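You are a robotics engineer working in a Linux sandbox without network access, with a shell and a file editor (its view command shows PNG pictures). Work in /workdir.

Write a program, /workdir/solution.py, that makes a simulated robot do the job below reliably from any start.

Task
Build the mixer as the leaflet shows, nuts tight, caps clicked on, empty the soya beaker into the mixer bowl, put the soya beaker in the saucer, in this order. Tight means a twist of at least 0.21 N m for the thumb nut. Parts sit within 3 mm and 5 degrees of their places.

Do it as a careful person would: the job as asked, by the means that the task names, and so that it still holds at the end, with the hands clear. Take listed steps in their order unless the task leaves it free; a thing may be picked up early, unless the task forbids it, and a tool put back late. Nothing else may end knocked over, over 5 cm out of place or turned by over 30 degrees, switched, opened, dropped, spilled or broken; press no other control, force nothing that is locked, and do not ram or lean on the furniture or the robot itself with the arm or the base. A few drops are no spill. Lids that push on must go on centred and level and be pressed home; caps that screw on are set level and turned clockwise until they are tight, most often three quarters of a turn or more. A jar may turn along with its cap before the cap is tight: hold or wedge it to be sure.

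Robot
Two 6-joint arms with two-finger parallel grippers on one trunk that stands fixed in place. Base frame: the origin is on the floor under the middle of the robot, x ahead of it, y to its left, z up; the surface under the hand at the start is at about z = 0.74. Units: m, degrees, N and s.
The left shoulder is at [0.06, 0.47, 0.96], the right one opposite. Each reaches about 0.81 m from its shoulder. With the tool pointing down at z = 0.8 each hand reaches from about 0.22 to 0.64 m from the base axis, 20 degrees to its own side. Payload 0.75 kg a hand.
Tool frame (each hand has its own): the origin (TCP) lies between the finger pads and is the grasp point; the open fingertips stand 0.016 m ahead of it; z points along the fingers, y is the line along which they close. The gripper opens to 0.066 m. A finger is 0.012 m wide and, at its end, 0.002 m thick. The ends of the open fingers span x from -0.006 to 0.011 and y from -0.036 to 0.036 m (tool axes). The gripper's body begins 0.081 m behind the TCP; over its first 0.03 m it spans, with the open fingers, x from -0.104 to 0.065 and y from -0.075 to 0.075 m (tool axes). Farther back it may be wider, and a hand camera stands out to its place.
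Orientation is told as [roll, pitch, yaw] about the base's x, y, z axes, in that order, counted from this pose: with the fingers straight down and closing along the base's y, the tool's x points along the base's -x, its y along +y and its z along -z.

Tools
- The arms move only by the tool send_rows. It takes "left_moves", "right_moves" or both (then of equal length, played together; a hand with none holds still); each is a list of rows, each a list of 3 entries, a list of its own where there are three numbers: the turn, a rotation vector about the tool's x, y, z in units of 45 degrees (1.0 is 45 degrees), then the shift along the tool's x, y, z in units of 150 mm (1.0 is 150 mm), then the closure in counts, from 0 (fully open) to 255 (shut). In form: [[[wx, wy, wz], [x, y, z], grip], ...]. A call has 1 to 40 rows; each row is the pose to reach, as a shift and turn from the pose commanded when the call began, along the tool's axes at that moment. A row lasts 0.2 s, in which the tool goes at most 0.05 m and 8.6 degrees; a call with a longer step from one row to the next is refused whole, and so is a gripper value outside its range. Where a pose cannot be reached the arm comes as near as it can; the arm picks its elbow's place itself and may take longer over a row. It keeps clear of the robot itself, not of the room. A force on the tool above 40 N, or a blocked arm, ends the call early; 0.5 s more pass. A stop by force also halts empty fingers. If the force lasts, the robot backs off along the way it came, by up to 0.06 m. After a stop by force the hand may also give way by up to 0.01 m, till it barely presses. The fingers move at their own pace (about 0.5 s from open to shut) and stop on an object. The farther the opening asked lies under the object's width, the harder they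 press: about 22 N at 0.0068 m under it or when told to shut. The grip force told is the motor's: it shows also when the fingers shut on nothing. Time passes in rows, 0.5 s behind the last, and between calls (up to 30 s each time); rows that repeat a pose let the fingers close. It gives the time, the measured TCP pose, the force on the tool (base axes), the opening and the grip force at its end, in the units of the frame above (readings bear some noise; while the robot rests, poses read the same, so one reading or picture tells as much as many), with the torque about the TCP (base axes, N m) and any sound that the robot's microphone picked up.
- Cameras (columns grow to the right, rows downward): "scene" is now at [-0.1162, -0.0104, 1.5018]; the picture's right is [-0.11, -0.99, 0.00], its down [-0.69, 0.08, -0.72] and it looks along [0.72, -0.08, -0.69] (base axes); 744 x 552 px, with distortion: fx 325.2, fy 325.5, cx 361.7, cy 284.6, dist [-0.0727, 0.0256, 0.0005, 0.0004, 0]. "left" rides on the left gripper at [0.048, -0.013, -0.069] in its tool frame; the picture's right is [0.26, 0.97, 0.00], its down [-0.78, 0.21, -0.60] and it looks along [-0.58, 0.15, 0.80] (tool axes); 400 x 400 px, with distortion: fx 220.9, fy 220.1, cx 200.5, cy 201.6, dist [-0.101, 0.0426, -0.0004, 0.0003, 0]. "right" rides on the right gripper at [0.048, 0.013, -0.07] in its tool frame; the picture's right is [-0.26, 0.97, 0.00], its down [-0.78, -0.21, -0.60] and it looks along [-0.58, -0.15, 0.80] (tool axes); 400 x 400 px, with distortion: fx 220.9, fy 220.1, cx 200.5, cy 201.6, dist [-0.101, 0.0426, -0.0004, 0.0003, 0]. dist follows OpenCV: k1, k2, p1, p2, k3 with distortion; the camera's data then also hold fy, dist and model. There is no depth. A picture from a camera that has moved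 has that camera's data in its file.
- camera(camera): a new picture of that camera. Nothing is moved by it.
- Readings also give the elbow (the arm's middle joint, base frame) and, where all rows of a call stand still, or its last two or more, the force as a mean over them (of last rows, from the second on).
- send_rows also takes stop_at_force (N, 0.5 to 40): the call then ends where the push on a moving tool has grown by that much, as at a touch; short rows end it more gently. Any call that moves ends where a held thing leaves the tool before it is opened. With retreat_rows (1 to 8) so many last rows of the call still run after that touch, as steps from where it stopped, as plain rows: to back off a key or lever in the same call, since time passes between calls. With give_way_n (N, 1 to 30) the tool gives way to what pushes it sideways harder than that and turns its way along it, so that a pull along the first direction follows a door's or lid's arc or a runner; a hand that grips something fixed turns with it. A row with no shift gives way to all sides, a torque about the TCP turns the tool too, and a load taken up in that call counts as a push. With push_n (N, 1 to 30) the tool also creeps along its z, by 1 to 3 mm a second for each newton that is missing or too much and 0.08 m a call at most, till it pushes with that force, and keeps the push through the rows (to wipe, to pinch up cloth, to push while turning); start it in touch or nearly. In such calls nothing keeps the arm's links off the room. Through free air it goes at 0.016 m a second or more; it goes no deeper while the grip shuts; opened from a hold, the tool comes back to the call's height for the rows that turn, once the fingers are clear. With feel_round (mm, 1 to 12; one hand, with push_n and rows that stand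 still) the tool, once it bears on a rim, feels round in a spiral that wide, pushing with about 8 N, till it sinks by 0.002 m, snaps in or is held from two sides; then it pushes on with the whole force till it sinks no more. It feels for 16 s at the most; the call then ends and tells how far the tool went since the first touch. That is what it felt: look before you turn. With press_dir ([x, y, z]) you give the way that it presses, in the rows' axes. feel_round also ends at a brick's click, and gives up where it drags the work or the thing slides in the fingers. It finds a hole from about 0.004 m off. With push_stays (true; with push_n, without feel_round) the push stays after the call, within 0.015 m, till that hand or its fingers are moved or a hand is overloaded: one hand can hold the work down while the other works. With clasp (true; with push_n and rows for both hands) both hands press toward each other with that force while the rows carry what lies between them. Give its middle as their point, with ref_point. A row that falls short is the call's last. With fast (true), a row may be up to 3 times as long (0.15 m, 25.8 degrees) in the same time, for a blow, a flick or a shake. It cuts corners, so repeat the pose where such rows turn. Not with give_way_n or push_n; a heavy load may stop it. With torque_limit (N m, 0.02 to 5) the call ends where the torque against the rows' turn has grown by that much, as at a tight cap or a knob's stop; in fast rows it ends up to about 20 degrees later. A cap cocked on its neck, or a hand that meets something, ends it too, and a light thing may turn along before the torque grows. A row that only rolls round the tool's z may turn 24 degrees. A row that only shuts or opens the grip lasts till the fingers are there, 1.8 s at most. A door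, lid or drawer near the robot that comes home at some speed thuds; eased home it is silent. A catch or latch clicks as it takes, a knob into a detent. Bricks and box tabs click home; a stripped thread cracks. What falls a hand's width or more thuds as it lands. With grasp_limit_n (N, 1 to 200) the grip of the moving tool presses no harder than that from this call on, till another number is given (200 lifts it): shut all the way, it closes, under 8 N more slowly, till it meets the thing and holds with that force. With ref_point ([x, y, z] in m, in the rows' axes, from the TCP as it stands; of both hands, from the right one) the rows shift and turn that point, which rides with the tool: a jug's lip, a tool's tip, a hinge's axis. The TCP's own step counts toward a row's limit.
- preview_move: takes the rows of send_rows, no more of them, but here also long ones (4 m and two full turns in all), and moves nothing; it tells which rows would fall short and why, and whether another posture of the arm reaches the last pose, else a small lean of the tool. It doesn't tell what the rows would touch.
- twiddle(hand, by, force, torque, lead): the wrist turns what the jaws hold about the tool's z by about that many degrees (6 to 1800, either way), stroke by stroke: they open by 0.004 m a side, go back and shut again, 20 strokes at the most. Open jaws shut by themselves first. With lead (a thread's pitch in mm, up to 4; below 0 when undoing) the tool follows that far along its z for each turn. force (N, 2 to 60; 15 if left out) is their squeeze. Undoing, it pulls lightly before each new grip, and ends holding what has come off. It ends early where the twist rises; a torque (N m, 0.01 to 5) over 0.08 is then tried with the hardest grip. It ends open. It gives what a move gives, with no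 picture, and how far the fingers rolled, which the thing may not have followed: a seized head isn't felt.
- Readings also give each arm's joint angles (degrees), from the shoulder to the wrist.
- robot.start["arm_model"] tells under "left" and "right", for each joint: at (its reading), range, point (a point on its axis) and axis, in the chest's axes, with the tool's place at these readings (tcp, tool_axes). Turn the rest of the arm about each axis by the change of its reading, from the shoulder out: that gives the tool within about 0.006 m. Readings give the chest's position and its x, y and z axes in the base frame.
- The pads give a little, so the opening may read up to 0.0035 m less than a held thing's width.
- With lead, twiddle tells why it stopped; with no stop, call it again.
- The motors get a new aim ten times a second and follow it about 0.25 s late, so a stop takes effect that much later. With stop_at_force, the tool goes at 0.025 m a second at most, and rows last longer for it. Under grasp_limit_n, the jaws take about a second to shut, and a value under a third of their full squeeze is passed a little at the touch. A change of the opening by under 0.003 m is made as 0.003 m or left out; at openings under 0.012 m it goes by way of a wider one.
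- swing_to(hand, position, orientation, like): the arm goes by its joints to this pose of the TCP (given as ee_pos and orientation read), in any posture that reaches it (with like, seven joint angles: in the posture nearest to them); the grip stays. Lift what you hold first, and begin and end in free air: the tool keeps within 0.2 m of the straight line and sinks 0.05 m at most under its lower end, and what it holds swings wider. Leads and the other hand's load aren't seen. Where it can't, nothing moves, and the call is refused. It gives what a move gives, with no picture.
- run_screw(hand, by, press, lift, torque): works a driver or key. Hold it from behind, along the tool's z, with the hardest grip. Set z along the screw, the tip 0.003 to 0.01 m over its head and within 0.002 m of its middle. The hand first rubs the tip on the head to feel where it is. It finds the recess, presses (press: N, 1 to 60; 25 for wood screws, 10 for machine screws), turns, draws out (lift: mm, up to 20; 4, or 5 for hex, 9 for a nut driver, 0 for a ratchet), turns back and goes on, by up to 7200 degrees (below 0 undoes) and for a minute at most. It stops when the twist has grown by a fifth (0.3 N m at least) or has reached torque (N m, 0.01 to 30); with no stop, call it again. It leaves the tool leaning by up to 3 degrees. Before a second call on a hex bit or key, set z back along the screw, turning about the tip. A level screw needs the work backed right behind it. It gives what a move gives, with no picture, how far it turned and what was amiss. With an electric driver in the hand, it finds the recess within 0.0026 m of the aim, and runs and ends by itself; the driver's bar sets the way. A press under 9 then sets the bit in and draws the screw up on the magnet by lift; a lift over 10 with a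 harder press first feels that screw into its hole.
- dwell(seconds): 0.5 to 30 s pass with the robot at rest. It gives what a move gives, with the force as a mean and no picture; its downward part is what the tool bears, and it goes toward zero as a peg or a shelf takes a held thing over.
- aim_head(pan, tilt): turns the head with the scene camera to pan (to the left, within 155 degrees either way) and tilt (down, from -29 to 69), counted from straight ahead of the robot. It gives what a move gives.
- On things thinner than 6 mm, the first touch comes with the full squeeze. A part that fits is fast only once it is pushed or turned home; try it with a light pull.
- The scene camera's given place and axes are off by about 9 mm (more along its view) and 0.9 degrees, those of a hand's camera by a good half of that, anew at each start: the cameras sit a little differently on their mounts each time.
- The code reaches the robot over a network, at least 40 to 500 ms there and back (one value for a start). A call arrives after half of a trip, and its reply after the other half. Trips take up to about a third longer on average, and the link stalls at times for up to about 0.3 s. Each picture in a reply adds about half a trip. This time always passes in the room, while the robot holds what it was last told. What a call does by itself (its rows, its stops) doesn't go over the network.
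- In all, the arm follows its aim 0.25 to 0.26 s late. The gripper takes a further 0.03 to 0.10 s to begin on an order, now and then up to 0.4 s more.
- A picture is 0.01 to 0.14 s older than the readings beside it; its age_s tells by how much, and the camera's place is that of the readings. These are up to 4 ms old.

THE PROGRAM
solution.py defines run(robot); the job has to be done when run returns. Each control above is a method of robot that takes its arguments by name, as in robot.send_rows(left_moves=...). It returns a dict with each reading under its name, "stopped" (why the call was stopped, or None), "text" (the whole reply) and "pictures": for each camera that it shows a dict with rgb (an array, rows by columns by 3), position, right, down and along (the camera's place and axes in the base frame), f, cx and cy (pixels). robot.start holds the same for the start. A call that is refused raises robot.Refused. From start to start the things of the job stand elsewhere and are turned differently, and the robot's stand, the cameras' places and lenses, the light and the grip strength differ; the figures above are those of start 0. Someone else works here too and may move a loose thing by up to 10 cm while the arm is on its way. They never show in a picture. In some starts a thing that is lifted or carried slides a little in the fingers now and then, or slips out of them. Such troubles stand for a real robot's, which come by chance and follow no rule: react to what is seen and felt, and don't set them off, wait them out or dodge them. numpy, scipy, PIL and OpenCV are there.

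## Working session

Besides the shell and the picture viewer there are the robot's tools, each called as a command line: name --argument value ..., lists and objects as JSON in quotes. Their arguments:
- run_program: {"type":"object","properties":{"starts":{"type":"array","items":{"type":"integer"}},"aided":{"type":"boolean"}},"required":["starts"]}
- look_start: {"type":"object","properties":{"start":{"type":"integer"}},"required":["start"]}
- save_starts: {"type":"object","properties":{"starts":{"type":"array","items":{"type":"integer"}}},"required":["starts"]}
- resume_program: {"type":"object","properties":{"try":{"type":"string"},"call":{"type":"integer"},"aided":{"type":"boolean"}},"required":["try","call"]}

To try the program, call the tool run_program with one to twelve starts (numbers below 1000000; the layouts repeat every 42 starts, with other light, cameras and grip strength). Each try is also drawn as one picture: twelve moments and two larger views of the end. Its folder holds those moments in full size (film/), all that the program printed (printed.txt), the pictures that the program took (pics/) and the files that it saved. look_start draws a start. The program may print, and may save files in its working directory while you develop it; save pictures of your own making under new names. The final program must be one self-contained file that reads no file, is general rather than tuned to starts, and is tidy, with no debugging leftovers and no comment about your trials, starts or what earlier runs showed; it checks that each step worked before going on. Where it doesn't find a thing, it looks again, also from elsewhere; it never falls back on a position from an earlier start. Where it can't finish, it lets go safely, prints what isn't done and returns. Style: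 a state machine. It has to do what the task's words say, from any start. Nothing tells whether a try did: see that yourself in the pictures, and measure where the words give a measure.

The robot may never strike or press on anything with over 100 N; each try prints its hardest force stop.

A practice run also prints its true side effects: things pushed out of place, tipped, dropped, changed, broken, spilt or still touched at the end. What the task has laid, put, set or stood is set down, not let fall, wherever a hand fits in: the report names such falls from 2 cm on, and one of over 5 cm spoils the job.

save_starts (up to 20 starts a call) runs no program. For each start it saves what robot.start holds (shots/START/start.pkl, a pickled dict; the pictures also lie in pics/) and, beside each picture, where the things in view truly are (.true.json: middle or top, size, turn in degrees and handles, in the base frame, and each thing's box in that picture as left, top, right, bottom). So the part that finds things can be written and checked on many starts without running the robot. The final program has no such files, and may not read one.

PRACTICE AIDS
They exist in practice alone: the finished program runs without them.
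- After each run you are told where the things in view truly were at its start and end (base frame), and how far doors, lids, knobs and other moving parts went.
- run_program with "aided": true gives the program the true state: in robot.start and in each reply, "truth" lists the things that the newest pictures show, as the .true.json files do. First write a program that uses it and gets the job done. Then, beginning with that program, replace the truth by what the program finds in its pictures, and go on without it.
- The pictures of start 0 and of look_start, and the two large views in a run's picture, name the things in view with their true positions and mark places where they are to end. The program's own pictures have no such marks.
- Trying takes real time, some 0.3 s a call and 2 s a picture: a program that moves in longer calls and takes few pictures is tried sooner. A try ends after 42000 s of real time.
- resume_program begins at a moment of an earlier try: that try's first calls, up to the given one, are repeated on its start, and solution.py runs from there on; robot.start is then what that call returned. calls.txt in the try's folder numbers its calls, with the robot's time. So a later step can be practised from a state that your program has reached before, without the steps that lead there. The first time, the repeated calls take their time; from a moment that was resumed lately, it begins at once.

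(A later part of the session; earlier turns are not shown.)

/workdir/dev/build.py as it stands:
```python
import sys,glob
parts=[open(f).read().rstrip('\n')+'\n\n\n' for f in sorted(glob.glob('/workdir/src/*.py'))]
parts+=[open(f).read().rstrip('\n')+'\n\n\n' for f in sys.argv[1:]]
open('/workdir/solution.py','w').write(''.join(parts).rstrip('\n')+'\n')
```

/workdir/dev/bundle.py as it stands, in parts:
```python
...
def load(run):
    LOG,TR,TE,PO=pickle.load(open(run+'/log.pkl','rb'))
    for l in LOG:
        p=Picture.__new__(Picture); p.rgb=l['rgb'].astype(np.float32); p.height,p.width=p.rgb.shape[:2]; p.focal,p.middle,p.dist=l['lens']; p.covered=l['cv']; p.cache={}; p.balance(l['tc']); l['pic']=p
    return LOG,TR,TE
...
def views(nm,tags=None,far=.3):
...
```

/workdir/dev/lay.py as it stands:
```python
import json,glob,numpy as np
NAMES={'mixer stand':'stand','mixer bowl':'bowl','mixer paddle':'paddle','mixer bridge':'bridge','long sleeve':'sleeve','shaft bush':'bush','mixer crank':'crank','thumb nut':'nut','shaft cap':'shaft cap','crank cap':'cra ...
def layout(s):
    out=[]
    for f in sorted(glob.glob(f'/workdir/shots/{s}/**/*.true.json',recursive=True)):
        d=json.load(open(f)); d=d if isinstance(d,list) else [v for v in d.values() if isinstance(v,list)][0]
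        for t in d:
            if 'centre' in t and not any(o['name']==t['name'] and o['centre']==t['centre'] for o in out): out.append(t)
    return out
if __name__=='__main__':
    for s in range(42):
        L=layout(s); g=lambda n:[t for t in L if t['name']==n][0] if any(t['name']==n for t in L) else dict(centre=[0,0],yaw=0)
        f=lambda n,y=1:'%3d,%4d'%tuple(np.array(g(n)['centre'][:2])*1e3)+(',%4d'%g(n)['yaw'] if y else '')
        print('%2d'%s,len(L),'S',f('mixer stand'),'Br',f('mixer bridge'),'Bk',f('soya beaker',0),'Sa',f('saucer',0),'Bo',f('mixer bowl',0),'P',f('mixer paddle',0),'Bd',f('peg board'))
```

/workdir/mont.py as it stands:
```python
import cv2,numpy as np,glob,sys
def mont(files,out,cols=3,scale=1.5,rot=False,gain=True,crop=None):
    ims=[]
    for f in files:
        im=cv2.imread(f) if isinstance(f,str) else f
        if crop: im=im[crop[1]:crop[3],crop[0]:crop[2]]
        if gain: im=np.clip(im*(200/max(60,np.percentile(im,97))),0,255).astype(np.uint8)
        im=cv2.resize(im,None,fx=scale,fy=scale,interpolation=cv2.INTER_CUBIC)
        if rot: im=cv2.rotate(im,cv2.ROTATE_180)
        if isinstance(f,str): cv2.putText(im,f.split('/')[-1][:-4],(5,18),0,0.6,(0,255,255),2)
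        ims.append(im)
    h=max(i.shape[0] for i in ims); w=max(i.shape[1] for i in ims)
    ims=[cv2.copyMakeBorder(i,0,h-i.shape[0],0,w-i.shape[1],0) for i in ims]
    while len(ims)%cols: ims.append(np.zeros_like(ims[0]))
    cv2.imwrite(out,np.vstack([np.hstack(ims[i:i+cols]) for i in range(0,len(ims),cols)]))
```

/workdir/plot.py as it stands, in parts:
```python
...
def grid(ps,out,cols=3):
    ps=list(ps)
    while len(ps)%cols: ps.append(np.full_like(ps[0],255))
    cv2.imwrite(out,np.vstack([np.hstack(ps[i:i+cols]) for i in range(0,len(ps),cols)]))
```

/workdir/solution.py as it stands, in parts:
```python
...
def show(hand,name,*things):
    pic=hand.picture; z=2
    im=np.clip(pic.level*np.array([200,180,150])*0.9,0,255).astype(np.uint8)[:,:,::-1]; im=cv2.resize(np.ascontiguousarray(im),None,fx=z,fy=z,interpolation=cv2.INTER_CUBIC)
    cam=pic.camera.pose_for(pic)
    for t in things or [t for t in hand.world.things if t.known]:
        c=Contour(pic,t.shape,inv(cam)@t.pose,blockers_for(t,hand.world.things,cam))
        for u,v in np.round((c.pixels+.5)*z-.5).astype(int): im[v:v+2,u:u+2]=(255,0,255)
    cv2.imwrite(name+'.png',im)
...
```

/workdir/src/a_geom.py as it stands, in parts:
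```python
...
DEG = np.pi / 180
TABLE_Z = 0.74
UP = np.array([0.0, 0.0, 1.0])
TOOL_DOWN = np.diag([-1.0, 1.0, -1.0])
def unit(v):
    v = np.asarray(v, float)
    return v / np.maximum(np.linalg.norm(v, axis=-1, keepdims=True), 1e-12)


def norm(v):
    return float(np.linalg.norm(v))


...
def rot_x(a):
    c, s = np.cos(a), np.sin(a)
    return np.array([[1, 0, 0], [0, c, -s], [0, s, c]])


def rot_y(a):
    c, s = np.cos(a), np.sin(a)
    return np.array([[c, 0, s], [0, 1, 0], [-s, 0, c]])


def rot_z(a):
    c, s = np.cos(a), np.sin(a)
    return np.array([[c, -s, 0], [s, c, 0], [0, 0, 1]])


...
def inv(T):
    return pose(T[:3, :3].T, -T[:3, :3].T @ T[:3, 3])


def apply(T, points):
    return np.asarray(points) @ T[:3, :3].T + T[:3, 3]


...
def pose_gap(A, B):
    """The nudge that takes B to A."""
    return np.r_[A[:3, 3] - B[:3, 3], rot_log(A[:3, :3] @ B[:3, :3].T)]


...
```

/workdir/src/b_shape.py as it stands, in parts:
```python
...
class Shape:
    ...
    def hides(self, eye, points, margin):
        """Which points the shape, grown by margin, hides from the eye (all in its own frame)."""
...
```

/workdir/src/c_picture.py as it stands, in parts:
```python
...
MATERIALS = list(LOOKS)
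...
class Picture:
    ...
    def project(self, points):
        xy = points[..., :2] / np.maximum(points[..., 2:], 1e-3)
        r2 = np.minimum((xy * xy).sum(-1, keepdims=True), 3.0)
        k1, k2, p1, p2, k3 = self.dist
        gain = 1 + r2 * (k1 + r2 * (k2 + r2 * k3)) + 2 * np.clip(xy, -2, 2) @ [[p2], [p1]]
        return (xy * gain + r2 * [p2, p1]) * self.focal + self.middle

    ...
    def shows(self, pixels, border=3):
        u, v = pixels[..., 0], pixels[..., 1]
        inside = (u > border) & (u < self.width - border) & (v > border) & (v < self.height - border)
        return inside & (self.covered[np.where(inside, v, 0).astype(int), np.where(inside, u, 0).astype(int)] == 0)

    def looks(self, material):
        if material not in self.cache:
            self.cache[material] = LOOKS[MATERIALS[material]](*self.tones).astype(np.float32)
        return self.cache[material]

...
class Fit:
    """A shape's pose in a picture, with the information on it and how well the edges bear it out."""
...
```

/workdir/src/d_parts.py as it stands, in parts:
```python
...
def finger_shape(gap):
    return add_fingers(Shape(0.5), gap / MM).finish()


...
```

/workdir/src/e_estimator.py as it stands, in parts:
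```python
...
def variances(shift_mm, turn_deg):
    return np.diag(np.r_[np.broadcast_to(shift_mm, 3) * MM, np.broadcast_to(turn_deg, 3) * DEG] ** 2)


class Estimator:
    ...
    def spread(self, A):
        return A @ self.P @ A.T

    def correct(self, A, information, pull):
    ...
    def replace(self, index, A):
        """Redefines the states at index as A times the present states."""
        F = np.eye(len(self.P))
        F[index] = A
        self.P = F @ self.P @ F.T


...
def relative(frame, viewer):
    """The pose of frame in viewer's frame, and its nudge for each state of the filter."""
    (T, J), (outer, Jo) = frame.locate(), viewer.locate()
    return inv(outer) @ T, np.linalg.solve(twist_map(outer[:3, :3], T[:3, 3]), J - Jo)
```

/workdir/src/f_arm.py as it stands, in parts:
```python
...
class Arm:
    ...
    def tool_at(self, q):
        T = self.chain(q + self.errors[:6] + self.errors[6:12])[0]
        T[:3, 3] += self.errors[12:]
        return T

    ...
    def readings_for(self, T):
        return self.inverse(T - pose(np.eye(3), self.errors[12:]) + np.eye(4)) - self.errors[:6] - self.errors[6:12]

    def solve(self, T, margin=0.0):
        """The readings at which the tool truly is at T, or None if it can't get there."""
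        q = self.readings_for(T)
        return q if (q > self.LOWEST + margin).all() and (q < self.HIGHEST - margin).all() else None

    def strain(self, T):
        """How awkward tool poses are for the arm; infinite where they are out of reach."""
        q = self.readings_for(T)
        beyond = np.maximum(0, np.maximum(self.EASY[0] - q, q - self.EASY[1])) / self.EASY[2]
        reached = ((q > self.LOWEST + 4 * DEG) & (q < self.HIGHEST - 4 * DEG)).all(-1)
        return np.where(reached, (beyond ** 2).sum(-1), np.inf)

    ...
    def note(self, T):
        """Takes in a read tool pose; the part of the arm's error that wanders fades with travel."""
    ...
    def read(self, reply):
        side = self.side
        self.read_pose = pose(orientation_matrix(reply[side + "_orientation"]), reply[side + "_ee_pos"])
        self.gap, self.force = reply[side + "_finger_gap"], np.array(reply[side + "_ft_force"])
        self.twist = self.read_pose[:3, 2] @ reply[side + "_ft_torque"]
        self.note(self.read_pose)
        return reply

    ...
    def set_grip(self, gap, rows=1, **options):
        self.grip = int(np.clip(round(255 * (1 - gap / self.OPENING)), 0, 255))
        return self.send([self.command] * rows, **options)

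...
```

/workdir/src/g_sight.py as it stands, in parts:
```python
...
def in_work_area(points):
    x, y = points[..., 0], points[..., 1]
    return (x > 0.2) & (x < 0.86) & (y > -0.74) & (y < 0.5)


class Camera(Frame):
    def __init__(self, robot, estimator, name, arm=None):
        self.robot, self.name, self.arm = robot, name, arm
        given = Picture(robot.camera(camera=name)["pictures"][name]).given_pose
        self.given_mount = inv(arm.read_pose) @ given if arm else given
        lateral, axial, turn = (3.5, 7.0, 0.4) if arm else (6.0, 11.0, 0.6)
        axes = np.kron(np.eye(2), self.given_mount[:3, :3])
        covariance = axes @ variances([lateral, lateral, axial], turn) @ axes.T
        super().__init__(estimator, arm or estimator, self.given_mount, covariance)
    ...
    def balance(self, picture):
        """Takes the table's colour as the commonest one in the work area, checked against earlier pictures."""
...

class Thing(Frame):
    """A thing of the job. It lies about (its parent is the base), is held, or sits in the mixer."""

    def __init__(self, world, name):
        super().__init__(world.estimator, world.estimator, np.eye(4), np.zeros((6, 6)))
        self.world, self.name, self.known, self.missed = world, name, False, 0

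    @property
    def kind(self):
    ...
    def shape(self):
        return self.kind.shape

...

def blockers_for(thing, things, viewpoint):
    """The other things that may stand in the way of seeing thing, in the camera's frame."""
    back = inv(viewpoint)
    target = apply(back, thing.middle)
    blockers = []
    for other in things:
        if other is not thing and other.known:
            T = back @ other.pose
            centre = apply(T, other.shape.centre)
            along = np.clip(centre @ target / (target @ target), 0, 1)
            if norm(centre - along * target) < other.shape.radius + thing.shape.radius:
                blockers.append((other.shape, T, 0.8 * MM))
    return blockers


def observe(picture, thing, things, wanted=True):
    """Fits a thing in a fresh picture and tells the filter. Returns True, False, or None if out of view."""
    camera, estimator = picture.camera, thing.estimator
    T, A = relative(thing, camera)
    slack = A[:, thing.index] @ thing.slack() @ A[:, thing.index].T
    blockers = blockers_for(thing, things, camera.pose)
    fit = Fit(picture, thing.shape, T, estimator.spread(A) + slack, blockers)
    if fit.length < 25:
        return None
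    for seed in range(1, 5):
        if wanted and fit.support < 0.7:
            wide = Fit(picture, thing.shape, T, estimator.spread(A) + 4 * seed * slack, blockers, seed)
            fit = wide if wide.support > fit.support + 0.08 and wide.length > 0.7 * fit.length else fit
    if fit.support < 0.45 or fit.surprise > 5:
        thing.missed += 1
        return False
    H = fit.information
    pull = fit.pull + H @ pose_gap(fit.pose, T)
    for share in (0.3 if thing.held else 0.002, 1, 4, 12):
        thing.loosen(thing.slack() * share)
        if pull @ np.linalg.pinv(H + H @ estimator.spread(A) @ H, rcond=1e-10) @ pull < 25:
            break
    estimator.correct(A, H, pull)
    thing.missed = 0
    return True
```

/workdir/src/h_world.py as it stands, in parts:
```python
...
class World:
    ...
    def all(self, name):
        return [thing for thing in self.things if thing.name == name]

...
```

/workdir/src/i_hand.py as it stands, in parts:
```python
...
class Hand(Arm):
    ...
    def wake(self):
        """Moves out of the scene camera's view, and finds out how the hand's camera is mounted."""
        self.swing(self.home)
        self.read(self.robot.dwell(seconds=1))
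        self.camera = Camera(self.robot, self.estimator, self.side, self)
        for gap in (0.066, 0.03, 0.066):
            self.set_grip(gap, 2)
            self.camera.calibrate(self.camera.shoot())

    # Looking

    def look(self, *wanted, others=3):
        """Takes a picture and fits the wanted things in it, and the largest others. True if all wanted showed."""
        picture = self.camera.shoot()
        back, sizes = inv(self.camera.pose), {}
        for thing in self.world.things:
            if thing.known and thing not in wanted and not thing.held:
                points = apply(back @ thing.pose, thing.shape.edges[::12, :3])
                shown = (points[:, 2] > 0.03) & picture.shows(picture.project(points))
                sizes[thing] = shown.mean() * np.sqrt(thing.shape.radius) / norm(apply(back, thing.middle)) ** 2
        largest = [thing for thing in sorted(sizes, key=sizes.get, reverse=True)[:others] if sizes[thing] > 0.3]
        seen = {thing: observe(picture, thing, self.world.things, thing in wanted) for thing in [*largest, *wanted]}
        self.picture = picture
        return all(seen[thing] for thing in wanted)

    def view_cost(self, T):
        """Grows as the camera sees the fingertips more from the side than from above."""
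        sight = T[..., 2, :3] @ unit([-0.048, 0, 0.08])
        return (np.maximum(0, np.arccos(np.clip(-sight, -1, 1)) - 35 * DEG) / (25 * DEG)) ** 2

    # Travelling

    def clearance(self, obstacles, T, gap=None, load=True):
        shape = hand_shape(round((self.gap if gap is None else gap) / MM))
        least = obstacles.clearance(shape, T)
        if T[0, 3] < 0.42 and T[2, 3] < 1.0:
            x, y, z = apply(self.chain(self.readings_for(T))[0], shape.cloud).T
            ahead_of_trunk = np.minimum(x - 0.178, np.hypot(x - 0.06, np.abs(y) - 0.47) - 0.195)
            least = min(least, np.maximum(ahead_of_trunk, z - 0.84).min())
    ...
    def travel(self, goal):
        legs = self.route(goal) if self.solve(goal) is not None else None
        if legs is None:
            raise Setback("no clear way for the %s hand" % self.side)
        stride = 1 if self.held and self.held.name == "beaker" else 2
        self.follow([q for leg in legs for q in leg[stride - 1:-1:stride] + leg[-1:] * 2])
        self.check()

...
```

```bash
cd /workdir && cat m.py t32.py | head -50; python dev/lay.py; cat shots/1/pics/000_scene.true.json | head -c 1500
```

```text
import sys,glob
from mont import mont
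fs=[f for a in sys.argv[3:] for f in (sorted(glob.glob(a.split('@')[0]))[slice(*[int(x) if x else None for x in a.split('@')[1].split(':')])] if '@' in a else sorted(glob.glob(a)))]
mont(fs,'v/a.png',cols=int(sys.argv[1]),scale=float(sys.argv[2])); print([f.split('/')[-1] for f in fs])
exec(open('/workdir/dev/lib.py').read())
ims=[]
for s in (1,2,9,12,23,33):
    st=pickle.load(open(f'shots/{s}/start.pkl','rb')); d=st['pictures']['scene']; pic=Picture(d)
    xs,ys=np.arange(1.05,.1,-.003),np.arange(.75,-.95,-.003)
    P=np.stack(np.broadcast_arrays(xs[:,None],ys[None],.74),-1)
    im=sample(d['rgb'][:,:,::-1].astype(np.float32),pic.project(apply(inv(pic.given_pose),P)))
    im=np.clip(im*150/np.median(im[100:200,200:400]),0,255).astype(np.uint8).copy()
    for y in(-.7,-.8,.5): cv2.line(im,(int((.75-y)/.003),0),(int((.75-y)/.003),400),(255,0,255),1)
    for x in(.2,.8,.9): cv2.line(im,(0,int((1.05-x)/.003)),(600,int((1.05-x)/.003)),(255,0,255),1)
    cv2.putText(im,str(s),(5,20),0,.7,(0,255,255),2); ims.append(im)
cv2.imwrite('v/a.png',np.vstack([np.hstack(ims[k:k+2]) for k in(0,2,4)]))
 0 15 S 556, -17,-105 Br 347, -82, -88 Bk 392, 174 Sa 392, 325 Bo 595, 292 P 564,-292 Bd 404,-355, -74
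 1 15 S 440, -45, -90 Br 264, -48, -90 Bk 316, 160 Sa 297, 333 Bo 573, 257 P 530,-303 Bd 285,-314, -94
 2 15 S 568, -73,-103 Br 298,-133, -89 Bk 388,  19 Sa 356, 249 Bo 581, 228 P 560,-376 Bd 329,-402, -86
 3 15 S 512, -20,  72 Br 347,-100, -90 Bk 306, 110 Sa 314, 233 Bo 568, 318 P 558,-305 Bd 347,-421, -98
 4 15 S 462, -37,-177 Br 249, -60, -93 Bk 339, 101 Sa 298, 249 Bo 538, 262 P 550,-383 Bd 296,-391, -78
 5 14 S 551, -82,  61 Br 304, -89, -97 Bk 393, 161 Sa 335, 280 Bo 569, 251 P 629,-384 Bd   0,   0,   0
 6 15 S 540,-123, -90 Br 389, -84, -95 Bk 490, 110 Sa 378, 274 Bo 541, 286 P 667,-368 Bd 328,-420, -85
 7 15 S 466, -61,-105 Br 250, -70, -96 Bk 300, 169 Sa 322, 311 Bo 518, 274 P 557,-354 Bd 310,-360, -90
 8 15 S 454, -64,  79 Br 268, -53, -93 Bk 375, 152 Sa 320, 267 Bo 534, 247 P 581,-298 Bd 266,-344, -90
 9 15 S 582, -49, -45 Br 382, -28, -89 Bk 379, 163 Sa 383, 302 Bo 595, 324 P 751,-417 Bd 369,-372, -87
10 14 S 544, -26,  82 Br 334, -13, -92 Bk 349, 178 Sa 468, 313 Bo 658, 286 P 619,-353 Bd   0,   0,   0
11 15 S 562,  -1, -69 Br 356, -26, -98 Bk 325, 173 Sa 332, 311 Bo 562, 342 P 608,-306 Bd 366,-358, -90
12 15 S 490,-103,  91 Br 314,-139, -93 Bk 344, 147 Sa 324, 282 Bo 530, 263 P 556,-338 Bd 359,-412,-111
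13 14 S 528, -60, 117 Br 320, -94, -89 Bk 334, 149 Sa 338, 257 Bo 544, 272 P 504,-380 Bd   0,   0,   0
14 15 S 536, -26, 110 Br 314,-103, -88 Bk 309,  97 Sa 371, 229 Bo 577, 279 P 542,-303 Bd 360,-410, -90
15 15 S 522, -69,  74 Br 243, -51, -85 Bk 321, 164 Sa 289, 295 Bo 505, 252 P 485,-300 Bd 298,-371, -89
16 14 S 501, -26, -85 Br 348, -49, -91 Bk 356, 167 Sa 368, 333 Bo 586, 319 P 658,-299 Bd   0,   0,   0
17 15 S 477, -72, -77 Br 265, -58, -86 Bk 283, 185 Sa 284, 292 Bo 516, 336 P 491,-327 Bd 292,-343, -95
18 15 S 542, -66, -51 Br 329,-102, -93 Bk 296, 100 Sa 318, 237 Bo 533, 327 P 587,-386 Bd 334,-397, -81
19 15 S 474, -86, 172 Br 257, -54, -79 Bk 294, 141 Sa 315, 362 Bo 485, 165 P 595,-303 Bd 314,-358, -73
20 14 S 579,  11,-168 Br 343, -23,  95 Bk 374, 171 Sa 369, 324 Bo 548, 291 P 654,-308 Bd   0,   0,   0
21 15 S 571,  -5,  93 Br 348, -78, -90 Bk 418, 177 Sa 424, 317 Bo 584, 357 P 573,-337 Bd 386,-361, -90
22 15 S 535, -78,-107 Br 339, -94, -90 Bk 303, 137 Sa 387, 268 Bo 574, 249 P 569,-326 Bd 360,-410, -90
23 14 S 522, -71, -78 Br 322,-111, -98 Bk 324, 127 Sa 359, 269 Bo 538, 262 P 618,-351 Bd   0,   0,   0
24 15 S 524, -61, -84 Br 356, -58, -82 Bk 374, 157 Sa 377, 333 Bo 616, 305 P 554,-299 Bd 387,-343, -87
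25 15 S 505, -25, -70 Br 282, -50, -71 Bk 339, 146 Sa 288, 290 Bo 480, 353 P 569,-286 Bd 304,-397,-110
26 15 S 565, -59, -95 Br 359, -49, -98 Bk 443, 163 Sa 432, 307 Bo 598, 278 P 698,-424 Bd 396,-336, -87
27 14 S 535,  30,  93 Br 299, -16, -95 Bk 331, 233 Sa 326, 342 Bo 575, 334 P 519,-301 Bd   0,   0,   0
28 15 S 549, -65, -90 Br 283, -23,  92 Bk 374,   2 Sa 334, 196 Bo 553, 279 P 534,-381 Bd 376,-406, -77
29 15 S 476, -18,  19 Br 224, -15, -91 Bk 388, 189 Sa 352, 299 Bo 535, 269 P 486,-255 Bd 321,-385, -88
30 14 S 550, -15,  88 Br 265, -50, -89 Bk 308, 231 Sa 292, 355 Bo 530, 275 P 554,-312 Bd   0,   0,   0
31 15 S 557, -20,  94 Br 337,  -3, 113 Bk 308, 204 Sa 338, 345 Bo 538, 309 P 570,-292 Bd 341,-362, -95
32 14 S 628, -65, -24 Br 421, -15, -91 Bk 514, 155 Sa 485, 313 Bo 668, 240 P 652,-318 Bd   0,   0,   0
33 15 S 501,   1,  91 Br 252, -27, -98 Bk 352, -32 Sa 270, 314 Bo 488, 318 P 531,-248 Bd 286,-373, -93
34 15 S 575, -28,-150 Br 347,  21, -97 Bk 441, 194 Sa 375, 353 Bo 626, 318 P 680,-298 Bd 410,-360, -90
35 15 S 524, -63,  96 Br 331, -95, -90 Bk 383, 169 Sa 364, 308 Bo 548, 249 P 543,-337 Bd 349,-375, -96
36 15 S 459, -85, 179 Br 250, -17, -97 Bk 348, 177 Sa 358, 318 Bo 548, 221 P 509,-284 Bd 266,-350, -95
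37 15 S 526, -81, -81 Br 296,-114, -98 Bk 300, 145 Sa 312, 248 Bo 531, 253 P 636,-359 Bd 328,-413, -87
38 15 S 542, -11,-106 Br 330, -14, -90 Bk 435, 205 Sa 400, 352 Bo 597, 315 P 594,-292 Bd 321,-382, -86
39 15 S 550, -52, -88 Br 316, -86, 105 Bk 293, 101 Sa 335, 252 Bo 515, 334 P 559,-305 Bd 380,-406, -94
40 15 S 551, -54, -96 Br 381,  -4, -90 Bk 303, -20 Sa 365, 266 Bo 604, 271 P 565,-458 Bd 360,-410, -90
41 15 S 440, -45, -90 Br 259, -45, -98 Bk 575,  42 Sa 289, 300 Bo 495, 254 P 607,-322 Bd 296,-344, -95
{"time_s": 0.0, "things": [{"name": "mixer stand", "centre": [0.44, -0.045, 0.808], "size": [0.29, 0.15, 0.137], "yaw": -90.0, "tilt": 0, "foot_top_z": [0.74, 0.877], "box": [304, 234, 419, 300]}, {"name": "mixer bowl", "centre": [0.573, 0.257, 0.776], "size": [0.175, 0.175, 0.072], "yaw": 89.0, "tilt": 0, "foot_top_z": [0.74, 0.812], "box": [213, 208, 278, 259]}, {"name": "mixer paddle", "centre": [0.53, -0.303, 0.807], "size": [0.116, 0.116, 0.133], "yaw": 82.0, "tilt": 0, "foot_top_z": [0.74, 0.873], "box": [428, 216, 469, 254]}, {"name": "mixer bridge", "centre": [0.264, -0.048, 0.745], "size": [0.278, 0.042, 0.01], "yaw": -90.0, "tilt": 0, "foot_top_z": [0.74, 0.75], "box": [308, 321, 426, 342]}, {"name": "long sleeve", "centre": [0.319, -0.241, 0.795], "size": [0.02, 0.02, 0.095], "yaw": -94.0, "tilt": 0, "foot_top_z": [0.748, 0.843], "box": [439, 278, 454, 308]}, {"name": "long sleeve", "centre": [0.314, -0.301, 0.795], "size": [0.02, 0.02, 0.095], "yaw": -94.0, "tilt": 0, "foot_top_z": [0.748, 0.843], "box": [462, 278, 480, 307]}, {"name": "shaft bush", "centre": [0.443, -0.451, 0.75], "size": [0.03, 0.03, 0.02], "yaw": 144.0, "tilt": 0, "foot_top_z": [0.74, 0.76], "box": [502, 253, 514, 265]}, {"name": "mixer crank", "centre": [0.286, -0.558, 0.757], "size":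 [0.091, 0.024, 0.034], "yaw": 137.0, "tilt": 0, "foot_top_z": [0.74, 0.774], "box": [559, 291, 580, 321]}, {"name": "thumb nut", "centre": [0.316, -0.392, 0.755], "size": [0.028, 0.028, 0.014], "yaw": -27.0, "til
```

View /workdir/shots/1/pics/000_scene.png

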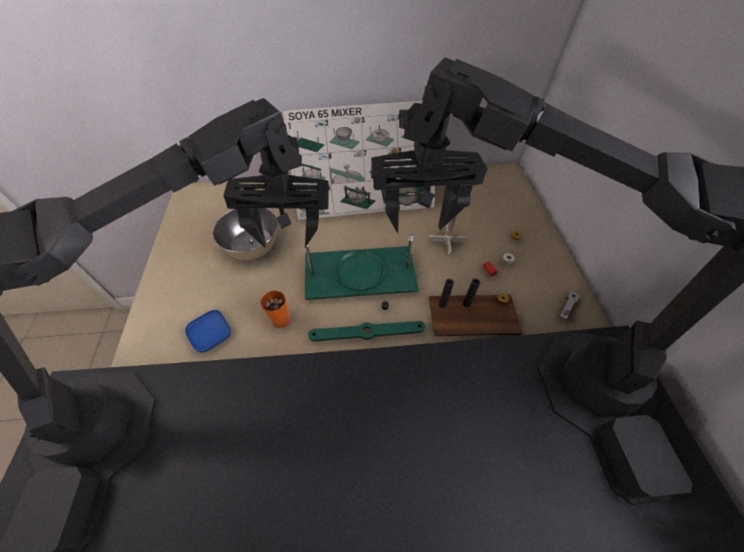

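```bash
cd /workdir && mkdir -p old && cp -r src old/src_c7 && cp -r dev old/dev_c7 && python - <<'E'
import re
p='src/g_sight.py'; s=open(p).read()
a=s.index('class Camera(Frame):'); b=s.index('class Thing(Frame):')
s=s[:a]+'''class View(Picture):
    """A picture from a hand's camera, with the arm's readings at that moment."""

    def __init__(self, camera, data):
        super().__init__(data)
        self.camera = camera
        camera.parent.note(self.given_pose @ inv(camera.given_mount))
        self.q, self.gap = camera.parent.q, camera.parent.gap
        self.grid = np.mgrid[0:self.height:2, 0:self.width:2][::-1].reshape(2, -1).T
        self.far = self.rays(self.grid + 0.5) * 2
        self.cover_fingers()

    @property
    def pose(self):
        return self.camera.parent.tool_at(self.q) @ self.camera.local

    def locate(self):
        arm = self.camera.parent
        now, arm.q = arm.q, self.q
        located = self.camera.locate()
        arm.q = now
        return located

    def on_plane(self, pixels, height):
        """Where the pixels' rays meet a level plane; far outside the room if they don't."""
        T = self.pose
        rays = self.rays(pixels) @ T[:3, :3].T
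        return T[:3, 3] + rays * ((height - T[2, 3]) / np.minimum(rays[:, 2:], -1e-6))

    def pixels_of(self, points):
        """Where points of the base frame fall in the picture, and which of them do."""
        points = apply(inv(self.pose), points)
        pixels = self.project(points)
        return pixels, (points[..., 2] > 0.03) & self.shows(pixels)

    def silhouette(self, shape, T, margin=0.0):
        """The pixels that a shape at T, in the camera's frame, covers."""
        back = inv(T)
        mask = shape.hides(back[:3, 3], apply(back, self.far), margin).reshape(self.height // 2, -1)
        return mask.repeat(2, 0).repeat(2, 1)

    def cover_fingers(self):
        mask = self.silhouette(finger_shape(self.gap), inv(self.camera.local)).astype(np.uint8)
        self.covered, self.cache = cv2.dilate(mask, cv2.getStructuringElement(cv2.MORPH_ELLIPSE, (7, 7))), {}


class Camera(Frame):
    def __init__(self, arm):
        self.given_mount = inv(arm.read_pose) @ Picture(self.fetch(arm)).given_pose
        axes = np.kron(np.eye(2), self.given_mount[:3, :3])
        super().__init__(arm.estimator, arm, self.given_mount, axes @ variances([3.5, 3.5, 7.0], 0.4) @ axes.T)
        self.table_colours = []

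    @staticmethod
    def fetch(arm):
        return arm.robot.camera(camera=arm.side)["pictures"][arm.side]

    def shoot(self):
        view = View(self, self.fetch(self.parent))
        view.balance(self.table_colour(view))
        return view

    def table_colour(self, view):
        """The commonest colour in the work area, checked against earlier pictures."""
        pixels = view.grid[::3]
        pixels = pixels[in_work_area(view.on_plane(pixels, TABLE_Z)) & view.shows(pixels)]
        logs = np.log(view.rgb[pixels[:, 1], pixels[:, 0]] + 2)
        logs = logs[logs.mean(1) > np.log(35)]
        guess = np.median(self.table_colours or logs, axis=0)
        for _ in range(3):
            alike = logs[(np.abs(np.diff(logs - guess, axis=1)).max(1) < 0.09)]
            if len(alike) < 300:
                break
            guess = np.median(alike, axis=0)
        else:
            self.table_colours.append(guess)
        return np.exp((guess + np.median(self.table_colours or [guess], axis=0)) / 2)

    def calibrate(self):
        """Fixes the camera's mount by where the fingers show."""
        view = self.shoot()
        view.covered[:] = 0
        T, A = relative(self.parent, self)
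        fit = Fit(view, finger_shape(view.gap), T, self.estimator.spread(A) + variances(0.3, 0.05))
        if fit.support > 0.7:
            self.estimator.correct(A, fit.information, fit.pull + fit.information @ pose_gap(fit.pose, T))
        return fit.support > 0.7


'''+s[b:]
s=s.replace('''def observe(picture, thing, things, wanted=True):
    """Fits a thing in a fresh picture and tells the filter. Returns True, False, or None if out of view."""
    camera, estimator = picture.camera, thing.estimator
    T, A = relative(thing, camera)''','''def observe(picture, thing, wanted=True):
    """Fits a thing in a picture and tells the filter. Returns True, False, or None if it is out of view."""
    estimator = thing.estimator
    T, A = relative(thing, picture)''').replace("blockers_for(thing, things, camera.pose)","blockers_for(thing, picture.pose)")
s=s.replace("def blockers_for(thing, things, viewpoint):","def blockers_for(thing, viewpoint):").replace("for other in things:","for other in thing.world.things:")
open(p,'w').write(s)

p='src/i_hand.py'; s=open(p).read()
s=s.replace('''        self.camera = Camera(self.robot, self.estimator, self.side, self)
        for gap in (0.066, 0.03, 0.066):
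            self.set_grip(gap, 2)
            self.camera.calibrate(self.camera.shoot())
''','''        self.camera = Camera(self)
        for gap in (0.066, 0.03, 0.066):
            self.set_grip(gap, 2)
            self.camera.calibrate()
''').replace('''"""Moves out of the scene camera's view, and finds out how the hand's camera is mounted."""''','''"""Goes to its resting place and finds out how its camera is mounted."""''')
a=s.index('    def look(self'); b=s.index('    def view_cost')
s=s[:a]+'''    def look(self, *wanted, others=3):
        """Takes a picture and fits the wanted things in it, and the largest others. True if all wanted showed."""
        view = self.view = self.camera.shoot()
        sizes = {}
        for thing in self.world.things:
            if thing.known and thing not in wanted and not thing.held:
                shown = view.pixels_of(apply(thing.pose, thing.shape.edges[::12, :3]))[1]
                sizes[thing] = shown.mean() * np.sqrt(thing.shape.radius) / norm(thing.middle - view.pose[:3, 3]) ** 2
        largest = [thing for thing in sorted(sizes, key=sizes.get, reverse=True)[:others] if sizes[thing] > 0.3]
        seen = {thing: observe(view, thing, thing in wanted) for thing in [*largest, *wanted]}
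        return all(seen[thing] for thing in wanted)

    def viewpoints(self, point, distance, lowest=TABLE_Z, sight=-UP):
        """Tool poses, best first, from which the camera sees a point, as nearly along sight as may be."""
        ray = self.camera.local[:3, :3] @ unit([0, -0.15, 1])
        spot = self.camera.local[:3, 3] + ray * distance
        turns = [rot_z(yaw * DEG) @ rot_y(lean * DEG) @ rot_x(tip * DEG) @ TOOL_DOWN
                 for yaw in range(0, 360, 15) for lean in range(-30, 46, 15) for tip in (0, -20, 20)]
        poses = np.array([pose(R, point - R @ spot) for R in turns])
        costs = self.strain(poses) + (np.arccos(poses[:, :3, :3] @ ray @ sight) / (30 * DEG)) ** 2
        costs += 0.1 * np.abs(self.readings_for(poses) - self.q).sum(1)
        obstacles = self.world.obstacles()
        for k in np.argsort(costs)[:np.isfinite(costs).sum()]:
            if poses[k, 2, 3] > lowest and self.clearance(obstacles, poses[k]) > 0.025:
                yield costs[k], poses[k]

'''+s[b:]
open(p,'w').write(s)
E
cat > dev/aid.py <<'E'
import pickle,os,io,time,sys,traceback
np.set_printoptions(precision=2,suppress=True,linewidth=170)
NAMES={'mixer stand':'stand','mixer bowl':'bowl','mixer paddle':'paddle','mixer bridge':'bridge','long sleeve':'sleeve','shaft bush':'bush','mixer crank':'crank','thumb nut':'nut','shaft cap':'shaft cap','crank cap':'crank cap','soya beaker':'beaker','saucer':'saucer','peg board':'board'}
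class Spy:
    """counts calls, keeps the truth for logs"""
    def __init__(self,robot): self.r=robot; self.start=robot.start; self.Refused=robot.Refused; self.n=0; self.t=0; self.last=None; self.truth=None; self.log=[]
    def __getattr__(self,name):
        f=getattr(self.r,name)
        def g(**k):
            self.n+=1; r=f(**k); self.t=r.get('t',self.t); self.log.append((name,k,r))
            if name!='camera': self.last=r
            else: self.truth=r.get('truth')
            if r.get('stopped'): print('   !! stopped',r['stopped'],'call',self.n)
            return r
        return g
E
cat > dev/s1.py <<'E'
PTS={'right':[(.34,-.5),(.6,-.5),(.62,-.27),(.58,-.05),(.34,-.04),(.36,-.27)],'left':[(.34,.28),(.58,.28),(.52,.04),(.34,.06)]}
def run(robot):
    spy=Spy(robot); W=World(); W.right_edge=-.6; L,R=Hand(spy,W,'left'),Hand(spy,W,'right')
    for h in(L,R): h.wake()
    for h in(L,R):
        for p in PTS[h.side]:
            c,T=next((c,T) for c,T in h.viewpoints(np.r_[p,TABLE_Z],.36,.95) if T[0,3]<.56)
            h.travel(T); h.look()
        h.travel(h.home)
    pickle.dump((robot.start,spy.log),open('log.pkl','wb'))
    robot.aim_head(pan=150,tilt=-20)
E
python dev/build.py dev/aid.py dev/s1.py; cat > t33.py <<'E'
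exec(open('/workdir/dev/lib.py').read())
st=pickle.load(open('shots/1/start.pkl','rb'))
class Rb:
    start=st
    def camera(s,camera): return st
W=World(); W.right_edge=-.6
exec(open('dev/s1.py').read())
for side in('left','right'):
    h=Hand(Rb(),W,side); h.camera=Camera(h)
    for p in PTS[side]:
        t=time.time();c,T=next((c,T) for c,T in h.viewpoints(np.r_[p,TABLE_Z],.36,.95) if T[0,3]<.56)
        h.q=h.solve(T); print(side,p,round(c,2),T[:3,3],np.round(h.q/DEG),(T@h.camera.local)[:3,2],time.time()-t)
E
python t33.py
```

```text
left (0.34, 0.28) 0.23 [0.371 0.256 1.013] [-25.  19.  79. -19. 105. -41.] [ 0.057  0.174 -0.983] 0.01331019401550293
left (0.58, 0.28) 0.3 [0.543 0.326 1.009] [ -3.  24.  74. -36.  78. -63.] [ 0.161  0.02  -0.987] 0.008261919021606445
left (0.52, 0.04) 0.27 [0.496 0.094 1.009] [-30.  36.  53. -34.  79. -77.] [ 0.161 -0.023 -0.987] 0.008149147033691406
left (0.34, 0.06) 0.14 [0.379 0.054 1.013] [-42.  35.  52. -30.  94. -88.] [-0.038  0.179 -0.983] 0.008196592330932617
right (0.34, -0.5) 0.32 [ 0.37  -0.478  1.013] [ -5.  11.  91.   5. 108.  11.] [ 0.057 -0.172 -0.983] 0.00839090347290039
right (0.6, -0.5) 0.5 [ 0.545 -0.513  1.01 ] [ -1.  36.  48. -11. 107. -48.] [ 0.355  0.141 -0.924] 0.008531808853149414
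right (0.62, -0.27) 0.59 [ 0.557 -0.313  1.005] [  9.  39.  46.  25. 100.  30.] [ 0.372  0.037 -0.928] 0.008426189422607422
right (0.58, -0.05) 0.35 [ 0.541 -0.097  1.009] [29. 39. 48. 30. 73. 90.] [ 0.163 -0.019 -0.986] 0.00823974609375
right (0.34, -0.04) 0.16 [ 0.377 -0.046  1.013] [ 43.  29.  62.  29.  83. 100.] [-0.082 -0.162 -0.983] 0.008262395858764648
right (0.36, -0.27) 0.25 [ 0.397 -0.276  1.013] [16.  9. 92. 29. 87. 72.] [-0.082 -0.162 -0.983] 0.008229494094848633
```

run_program --starts '[4,5,10,12]'

```text
start 4: the program ran to its end; ended at 83 s after 41 calls; force stops 0; side effects: none; picture: runs/043_start4/film.png
truly, at the start (base frame, m): mixer stand middle [0.462, -0.037, 0.808], turned -177.0 degrees; mixer bowl middle [0.538, 0.262, 0.776], turned -153.0 degrees; mixer paddle middle [0.55, -0.383, 0.807], turned -134.0 degrees; mixer bridge middle [0.249, -0.06, 0.745], turned -93.0 degrees; long sleeve middle [0.307, -0.312, 0.795], turned -78.0 degrees; long sleeve middle [0.32, -0.371, 0.795], turned -78.0 degrees; shaft bush middle [0.368, -0.602, 0.75], turned 89.0 degrees; mixer crank middle [0.539, -0.554, 0.757], turned 1.0 degrees; thumb nut middle [0.344, -0.174, 0.747], turned 125.0 degrees; thumb nut middle [0.44, -0.236, 0.747], turned 28.0 degrees; shaft cap middle [0.398, -0.438, 0.748], turned 29.0 degrees; crank cap middle [0.313, -0.412, 0.759], turned 52.0 degrees; soya beaker middle [0.339, 0.101, 0.783], turned 14.0 degrees; saucer top [0.298, 0.249, 0.744], turned -78.0 degrees; peg board middle [0.296, -0.391, 0.753], turned -78.0 degrees; saucer middle [0.298, 0.249, 0.746], turned -78.0 degrees
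truly, at the end (base frame, m): mixer stand middle [0.462, -0.037, 0.808], turned -177.0 degrees; mixer bowl middle [0.538, 0.262, 0.776], turned -153.0 degrees; mixer paddle middle [0.55, -0.383, 0.807], turned -134.0 degrees; mixer bridge middle [0.249, -0.06, 0.745], turned -93.0 degrees; long sleeve middle [0.307, -0.312, 0.795], turned -78.0 degrees; long sleeve middle [0.32, -0.371, 0.795], turned -78.0 degrees; shaft bush middle [0.368, -0.602, 0.75], turned 89.0 degrees; mixer crank middle [0.539, -0.554, 0.757], turned 1.0 degrees; thumb nut middle [0.344, -0.174, 0.747], turned 125.0 degrees; thumb nut middle [0.44, -0.236, 0.747], turned 28.0 degrees; shaft cap middle [0.398, -0.438, 0.748], turned 29.0 degrees; crank cap middle [0.313, -0.412, 0.759], turned 52.0 degrees; soya beaker middle [0.339, 0.101, 0.783], turned 14.0 degrees; saucer top [0.298, 0.249, 0.744], turned -78.0 degrees; peg board middle [0.296, -0.391, 0.753], turned -78.0 degrees; saucer middle [0.298, 0.249, 0.746], turned -78.0 degrees

start 5: the program ran to its end; ended at 92 s after 41 calls; force stops 0; side effects: none; picture: runs/043_start5/film.png
truly, at the start (base frame, m): mixer stand middle [0.551, -0.082, 0.808], turned 61.0 degrees; mixer bowl middle [0.569, 0.251, 0.776], turned 69.0 degrees; mixer paddle middle [0.629, -0.384, 0.807], turned 108.0 degrees; mixer bridge middle [0.304, -0.089, 0.745], turned -97.0 degrees; long sleeve middle [0.38, -0.353, 0.795], turned -96.0 degrees; long sleeve middle [0.374, -0.413, 0.795], turned -96.0 degrees; shaft bush middle [0.616, -0.52, 0.75], turned -2.0 degrees; mixer crank middle [0.534, -0.589, 0.757], turned -146.0 degrees; thumb nut middle [0.338, -0.279, 0.747], turned 165.0 degrees; thumb nut middle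 [0.275, -0.084, 0.751], turned 136.0 degrees; shaft cap middle [0.506, -0.37, 0.748], turned -15.0 degrees; crank cap middle [0.426, -0.618, 0.751], turned 59.0 degrees; soya beaker middle [0.393, 0.161, 0.783], turned 169.0 degrees; saucer top [0.335, 0.28, 0.744], turned -100.0 degrees; saucer middle [0.335, 0.28, 0.746], turned -100.0 degrees
truly, at the end (base frame, m): mixer stand middle [0.551, -0.082, 0.808], turned 61.0 degrees; mixer bowl middle [0.569, 0.251, 0.776], turned 69.0 degrees; mixer paddle middle [0.629, -0.384, 0.807], turned 108.0 degrees; mixer bridge middle [0.304, -0.089, 0.745], turned -97.0 degrees; long sleeve middle [0.38, -0.353, 0.795], turned -96.0 degrees; long sleeve middle [0.374, -0.413, 0.795], turned -96.0 degrees; shaft bush middle [0.616, -0.52, 0.75], turned -2.0 degrees; mixer crank middle [0.534, -0.589, 0.757], turned -146.0 degrees; thumb nut middle [0.338, -0.279, 0.747], turned 165.0 degrees; thumb nut middle [0.275, -0.084, 0.751], turned 136.0 degrees; shaft cap middle [0.506, -0.37, 0.748], turned -15.0 degrees; crank cap middle [0.426, -0.618, 0.751], turned 59.0 degrees; soya beaker middle [0.393, 0.161, 0.783], turned 169.0 degrees; saucer top [0.335, 0.28, 0.744], turned -100.0 degrees; peg board middle [0.345, -0.425, 0.753], turned -96.0 degrees; saucer middle [0.335, 0.28, 0.746], turned -100.0 degrees

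start 10: the program ran to its end; ended at 81 s after 41 calls; force stops 0; side effects: none; picture: runs/043_start10/film.png
truly, at the start (base frame, m): mixer stand middle [0.544, -0.026, 0.808], turned 82.0 degrees; mixer bowl middle [0.658, 0.286, 0.776], turned 166.0 degrees; mixer paddle middle [0.619, -0.353, 0.807], turned 11.0 degrees; mixer bridge middle [0.334, -0.013, 0.745], turned -92.0 degrees; long sleeve middle [0.4, -0.306, 0.795], turned -91.0 degrees; long sleeve middle [0.399, -0.366, 0.795], turned -91.0 degrees; shaft bush middle [0.376, -0.509, 0.754], turned 5.0 degrees; mixer crank middle [0.563, -0.221, 0.757], turned 2.0 degrees; thumb nut middle [0.504, -0.416, 0.747], turned 2.0 degrees; thumb nut middle [0.452, -0.234, 0.747], turned 140.0 degrees; shaft cap middle [0.475, -0.504, 0.748], turned 57.0 degrees; crank cap middle [0.621, -0.481, 0.751], turned -124.0 degrees; soya beaker middle [0.349, 0.178, 0.783], turned -92.0 degrees; saucer top [0.468, 0.313, 0.744], turned -73.0 degrees; saucer middle [0.468, 0.313, 0.746], turned -73.0 degrees
truly, at the end (base frame, m): mixer stand middle [0.544, -0.026, 0.808], turned 82.0 degrees; mixer bowl middle [0.658, 0.286, 0.776], turned 166.0 degrees; mixer paddle middle [0.619, -0.353, 0.807], turned 11.0 degrees; mixer bridge middle [0.334, -0.013, 0.745], turned -92.0 degrees; long sleeve middle [0.4, -0.306, 0.795], turned -91.0 degrees; long sleeve middle [0.399, -0.366, 0.795], turned -91.0 degrees; shaft bush middle [0.376, -0.509, 0.754], turned 5.0 degrees; mixer crank middle [0.563, -0.221, 0.757], turned 2.0 degrees; thumb nut middle [0.504, -0.416, 0.747], turned 2.0 degrees; thumb nut middle [0.452, -0.234, 0.747], turned 140.0 degrees; shaft cap middle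 [0.475, -0.504, 0.748], turned 57.0 degrees; crank cap middle [0.621, -0.481, 0.751], turned -124.0 degrees; soya beaker middle [0.349, 0.178, 0.783], turned -92.0 degrees; saucer top [0.468, 0.313, 0.744], turned -73.0 degrees; peg board middle [0.37, -0.381, 0.753], turned -91.0 degrees; saucer middle [0.468, 0.313, 0.746], turned -73.0 degrees

start 12: the program ran to its end; ended at 88 s after 41 calls; force stops 0; side effects: none; picture: runs/043_start12/film.png
truly, at the start (base frame, m): mixer stand middle [0.49, -0.103, 0.808], turned 91.0 degrees; mixer bowl middle [0.53, 0.263, 0.776], turned -23.0 degrees; mixer paddle middle [0.556, -0.338, 0.807], turned -78.0 degrees; mixer bridge middle [0.314, -0.139, 0.745], turned -93.0 degrees; long sleeve middle [0.412, -0.352, 0.795], turned -111.0 degrees; long sleeve middle [0.391, -0.408, 0.795], turned -111.0 degrees; shaft bush middle [0.515, -0.462, 0.75], turned -49.0 degrees; mixer crank middle [0.652, -0.519, 0.757], turned 169.0 degrees; thumb nut middle [0.319, 0.047, 0.747], turned 101.0 degrees; thumb nut middle [0.377, -0.329, 0.755], turned 53.0 degrees; shaft cap middle [0.263, -0.494, 0.749], turned -72.0 degrees; crank cap middle [0.548, -0.559, 0.751], turned 169.0 degrees; soya beaker middle [0.344, 0.147, 0.783], turned 127.0 degrees; saucer top [0.324, 0.282, 0.744], turned -55.0 degrees; peg board middle [0.359, -0.412, 0.753], turned -111.0 degrees; saucer middle [0.324, 0.282, 0.746], turned -55.0 degrees
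truly, at the end (base frame, m): mixer stand middle [0.49, -0.103, 0.808], turned 91.0 degrees; mixer bowl middle [0.53, 0.263, 0.776], turned -23.0 degrees; mixer paddle middle [0.556, -0.338, 0.807], turned -78.0 degrees; mixer bridge middle [0.314, -0.139, 0.745], turned -93.0 degrees; long sleeve middle [0.412, -0.352, 0.795], turned -111.0 degrees; long sleeve middle [0.391, -0.408, 0.795], turned -111.0 degrees; shaft bush middle [0.515, -0.462, 0.75], turned -49.0 degrees; mixer crank middle [0.652, -0.519, 0.757], turned 169.0 degrees; thumb nut middle [0.319, 0.047, 0.747], turned 101.0 degrees; thumb nut middle [0.377, -0.329, 0.755], turned 53.0 degrees; shaft cap middle [0.263, -0.494, 0.749], turned -72.0 degrees; crank cap middle [0.548, -0.559, 0.751], turned 169.0 degrees; soya beaker middle [0.344, 0.147, 0.783], turned 127.0 degrees; saucer top [0.324, 0.282, 0.744], turned -55.0 degrees; peg board middle [0.359, -0.412, 0.753], turned -111.0 degrees; saucer middle [0.324, 0.282, 0.746], turned -55.0 degrees
```

```bash
cd /workdir && ls runs/043_start5/pics | grep png | tr '\n' ' '; python m.py 5 0.7 'runs/043_start5/pics/*.png@-10:'
```

```text
000_left.png 000_right.png 000_scene.png 003_left.png 006_left.png 008_left.png 010_left.png 014_right.png 017_right.png 019_right.png 021_right.png 025_left.png 028_left.png 031_left.png 033_left.png 037_right.png 040_right.png 043_right.png 046_right.png 048_right.png 051_right.png ['025_left.png', '028_left.png', '031_left.png', '033_left.png', '037_right.png', '040_right.png', '043_right.png', '046_right.png', '048_right.png', '051_right.png']
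```

View /workdir/v/a.png

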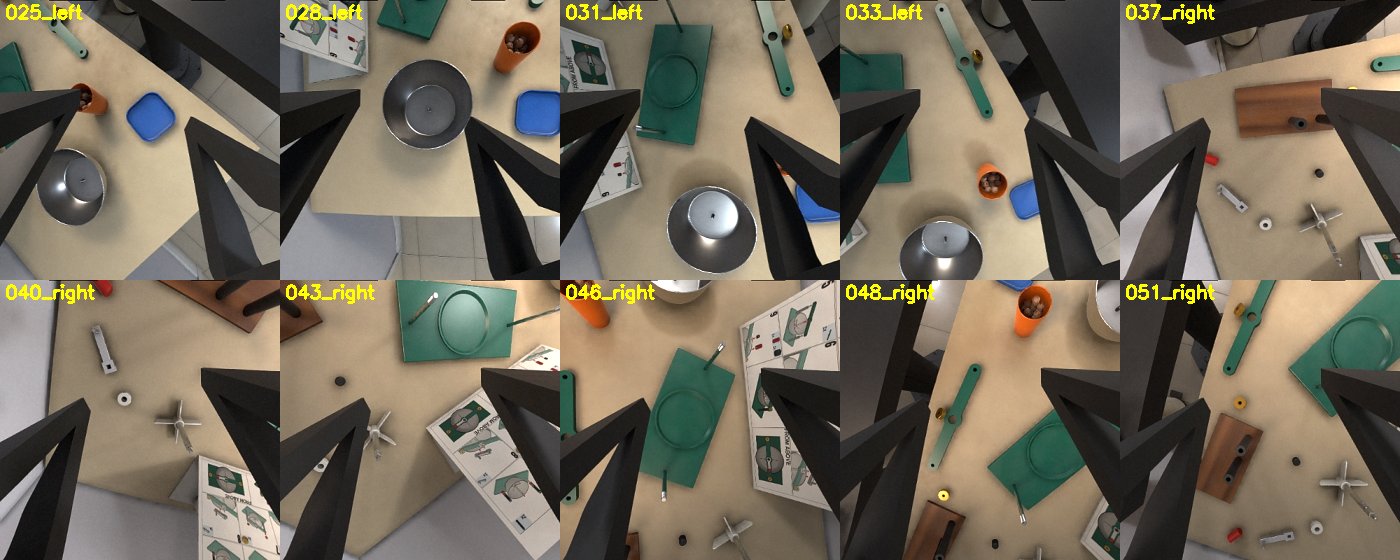

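```bash
cd /workdir && cat > dev/replay.py <<'E'
NAMES={'mixer stand':'stand','mixer bowl':'bowl','mixer paddle':'paddle','mixer bridge':'bridge','long sleeve':'sleeve','shaft bush':'bush','mixer crank':'crank','thumb nut':'nut','shaft cap':'shaft cap','crank cap':'crank cap','soya beaker':'beaker','saucer':'saucer','peg board':'board'}
from lay import layout
def replay(run,most=99):
    start,log=pickle.load(open(f'/workdir/runs/{run}/log.pkl','rb'))
    class Rb:
        def camera(s,camera): return s.cur
    rb=Rb(); rb.start=start; W=World(); H={s:Hand(rb,W,s) for s in('left','right')}; n={s:0 for s in H}; views=[]
    for name,k,r in log:
        if name!='camera':
            for s,h in H.items():
                if s+'_moves' in k or k.get('hand')==s or name=='dwell' and n[s]==0: h.read(r)
            continue
        s=k['camera']; h=H[s]; rb.cur=r; n[s]+=1
        if n[s]==1: h.camera=Camera(h)
        elif n[s]<5: h.camera.calibrate()
        else: views.append(h.camera.shoot())
        if len(views)>=most: break
    return W,H,views
E
echo "sys.path.insert(0,'/workdir/dev'); exec(open('/workdir/dev/replay.py').read())" >> dev/lib.py
cat > t34.py <<'E'
exec(open('/workdir/dev/lib.py').read())
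COL={'green':(0,160,0),'black':(0,0,0),'brass':(0,220,255),'red':(0,0,255),'orange':(0,128,255),'blue':(255,0,0),'wood':(40,70,130),'white':(255,255,255),'steel':(200,150,150)}
ims=[]
for run,idx in(('043_start5',(1,3,4,9)),('043_start4',(1,4,5,9)),('043_start10',(2,4,6,9))):
    W,H,V=replay(run)
    for i in idx:
        v=V[i]; im=np.full((400,400,3),110,np.uint8)
        for m in('wood','steel','white','black','green','brass','orange','red','blue'):
            im[v.looks(MATERIALS.index(m))>.5]=COL[m]
        im[v.covered>0]=(80,40,80); ims.append(cv2.resize(im,None,fx=.8,fy=.8,interpolation=cv2.INTER_AREA))
cv2.imwrite('v/a.png',np.vstack([np.hstack(ims[k:k+4]) for k in(0,4,8)]))
E
python t34.py
```

```text
(no output)
```

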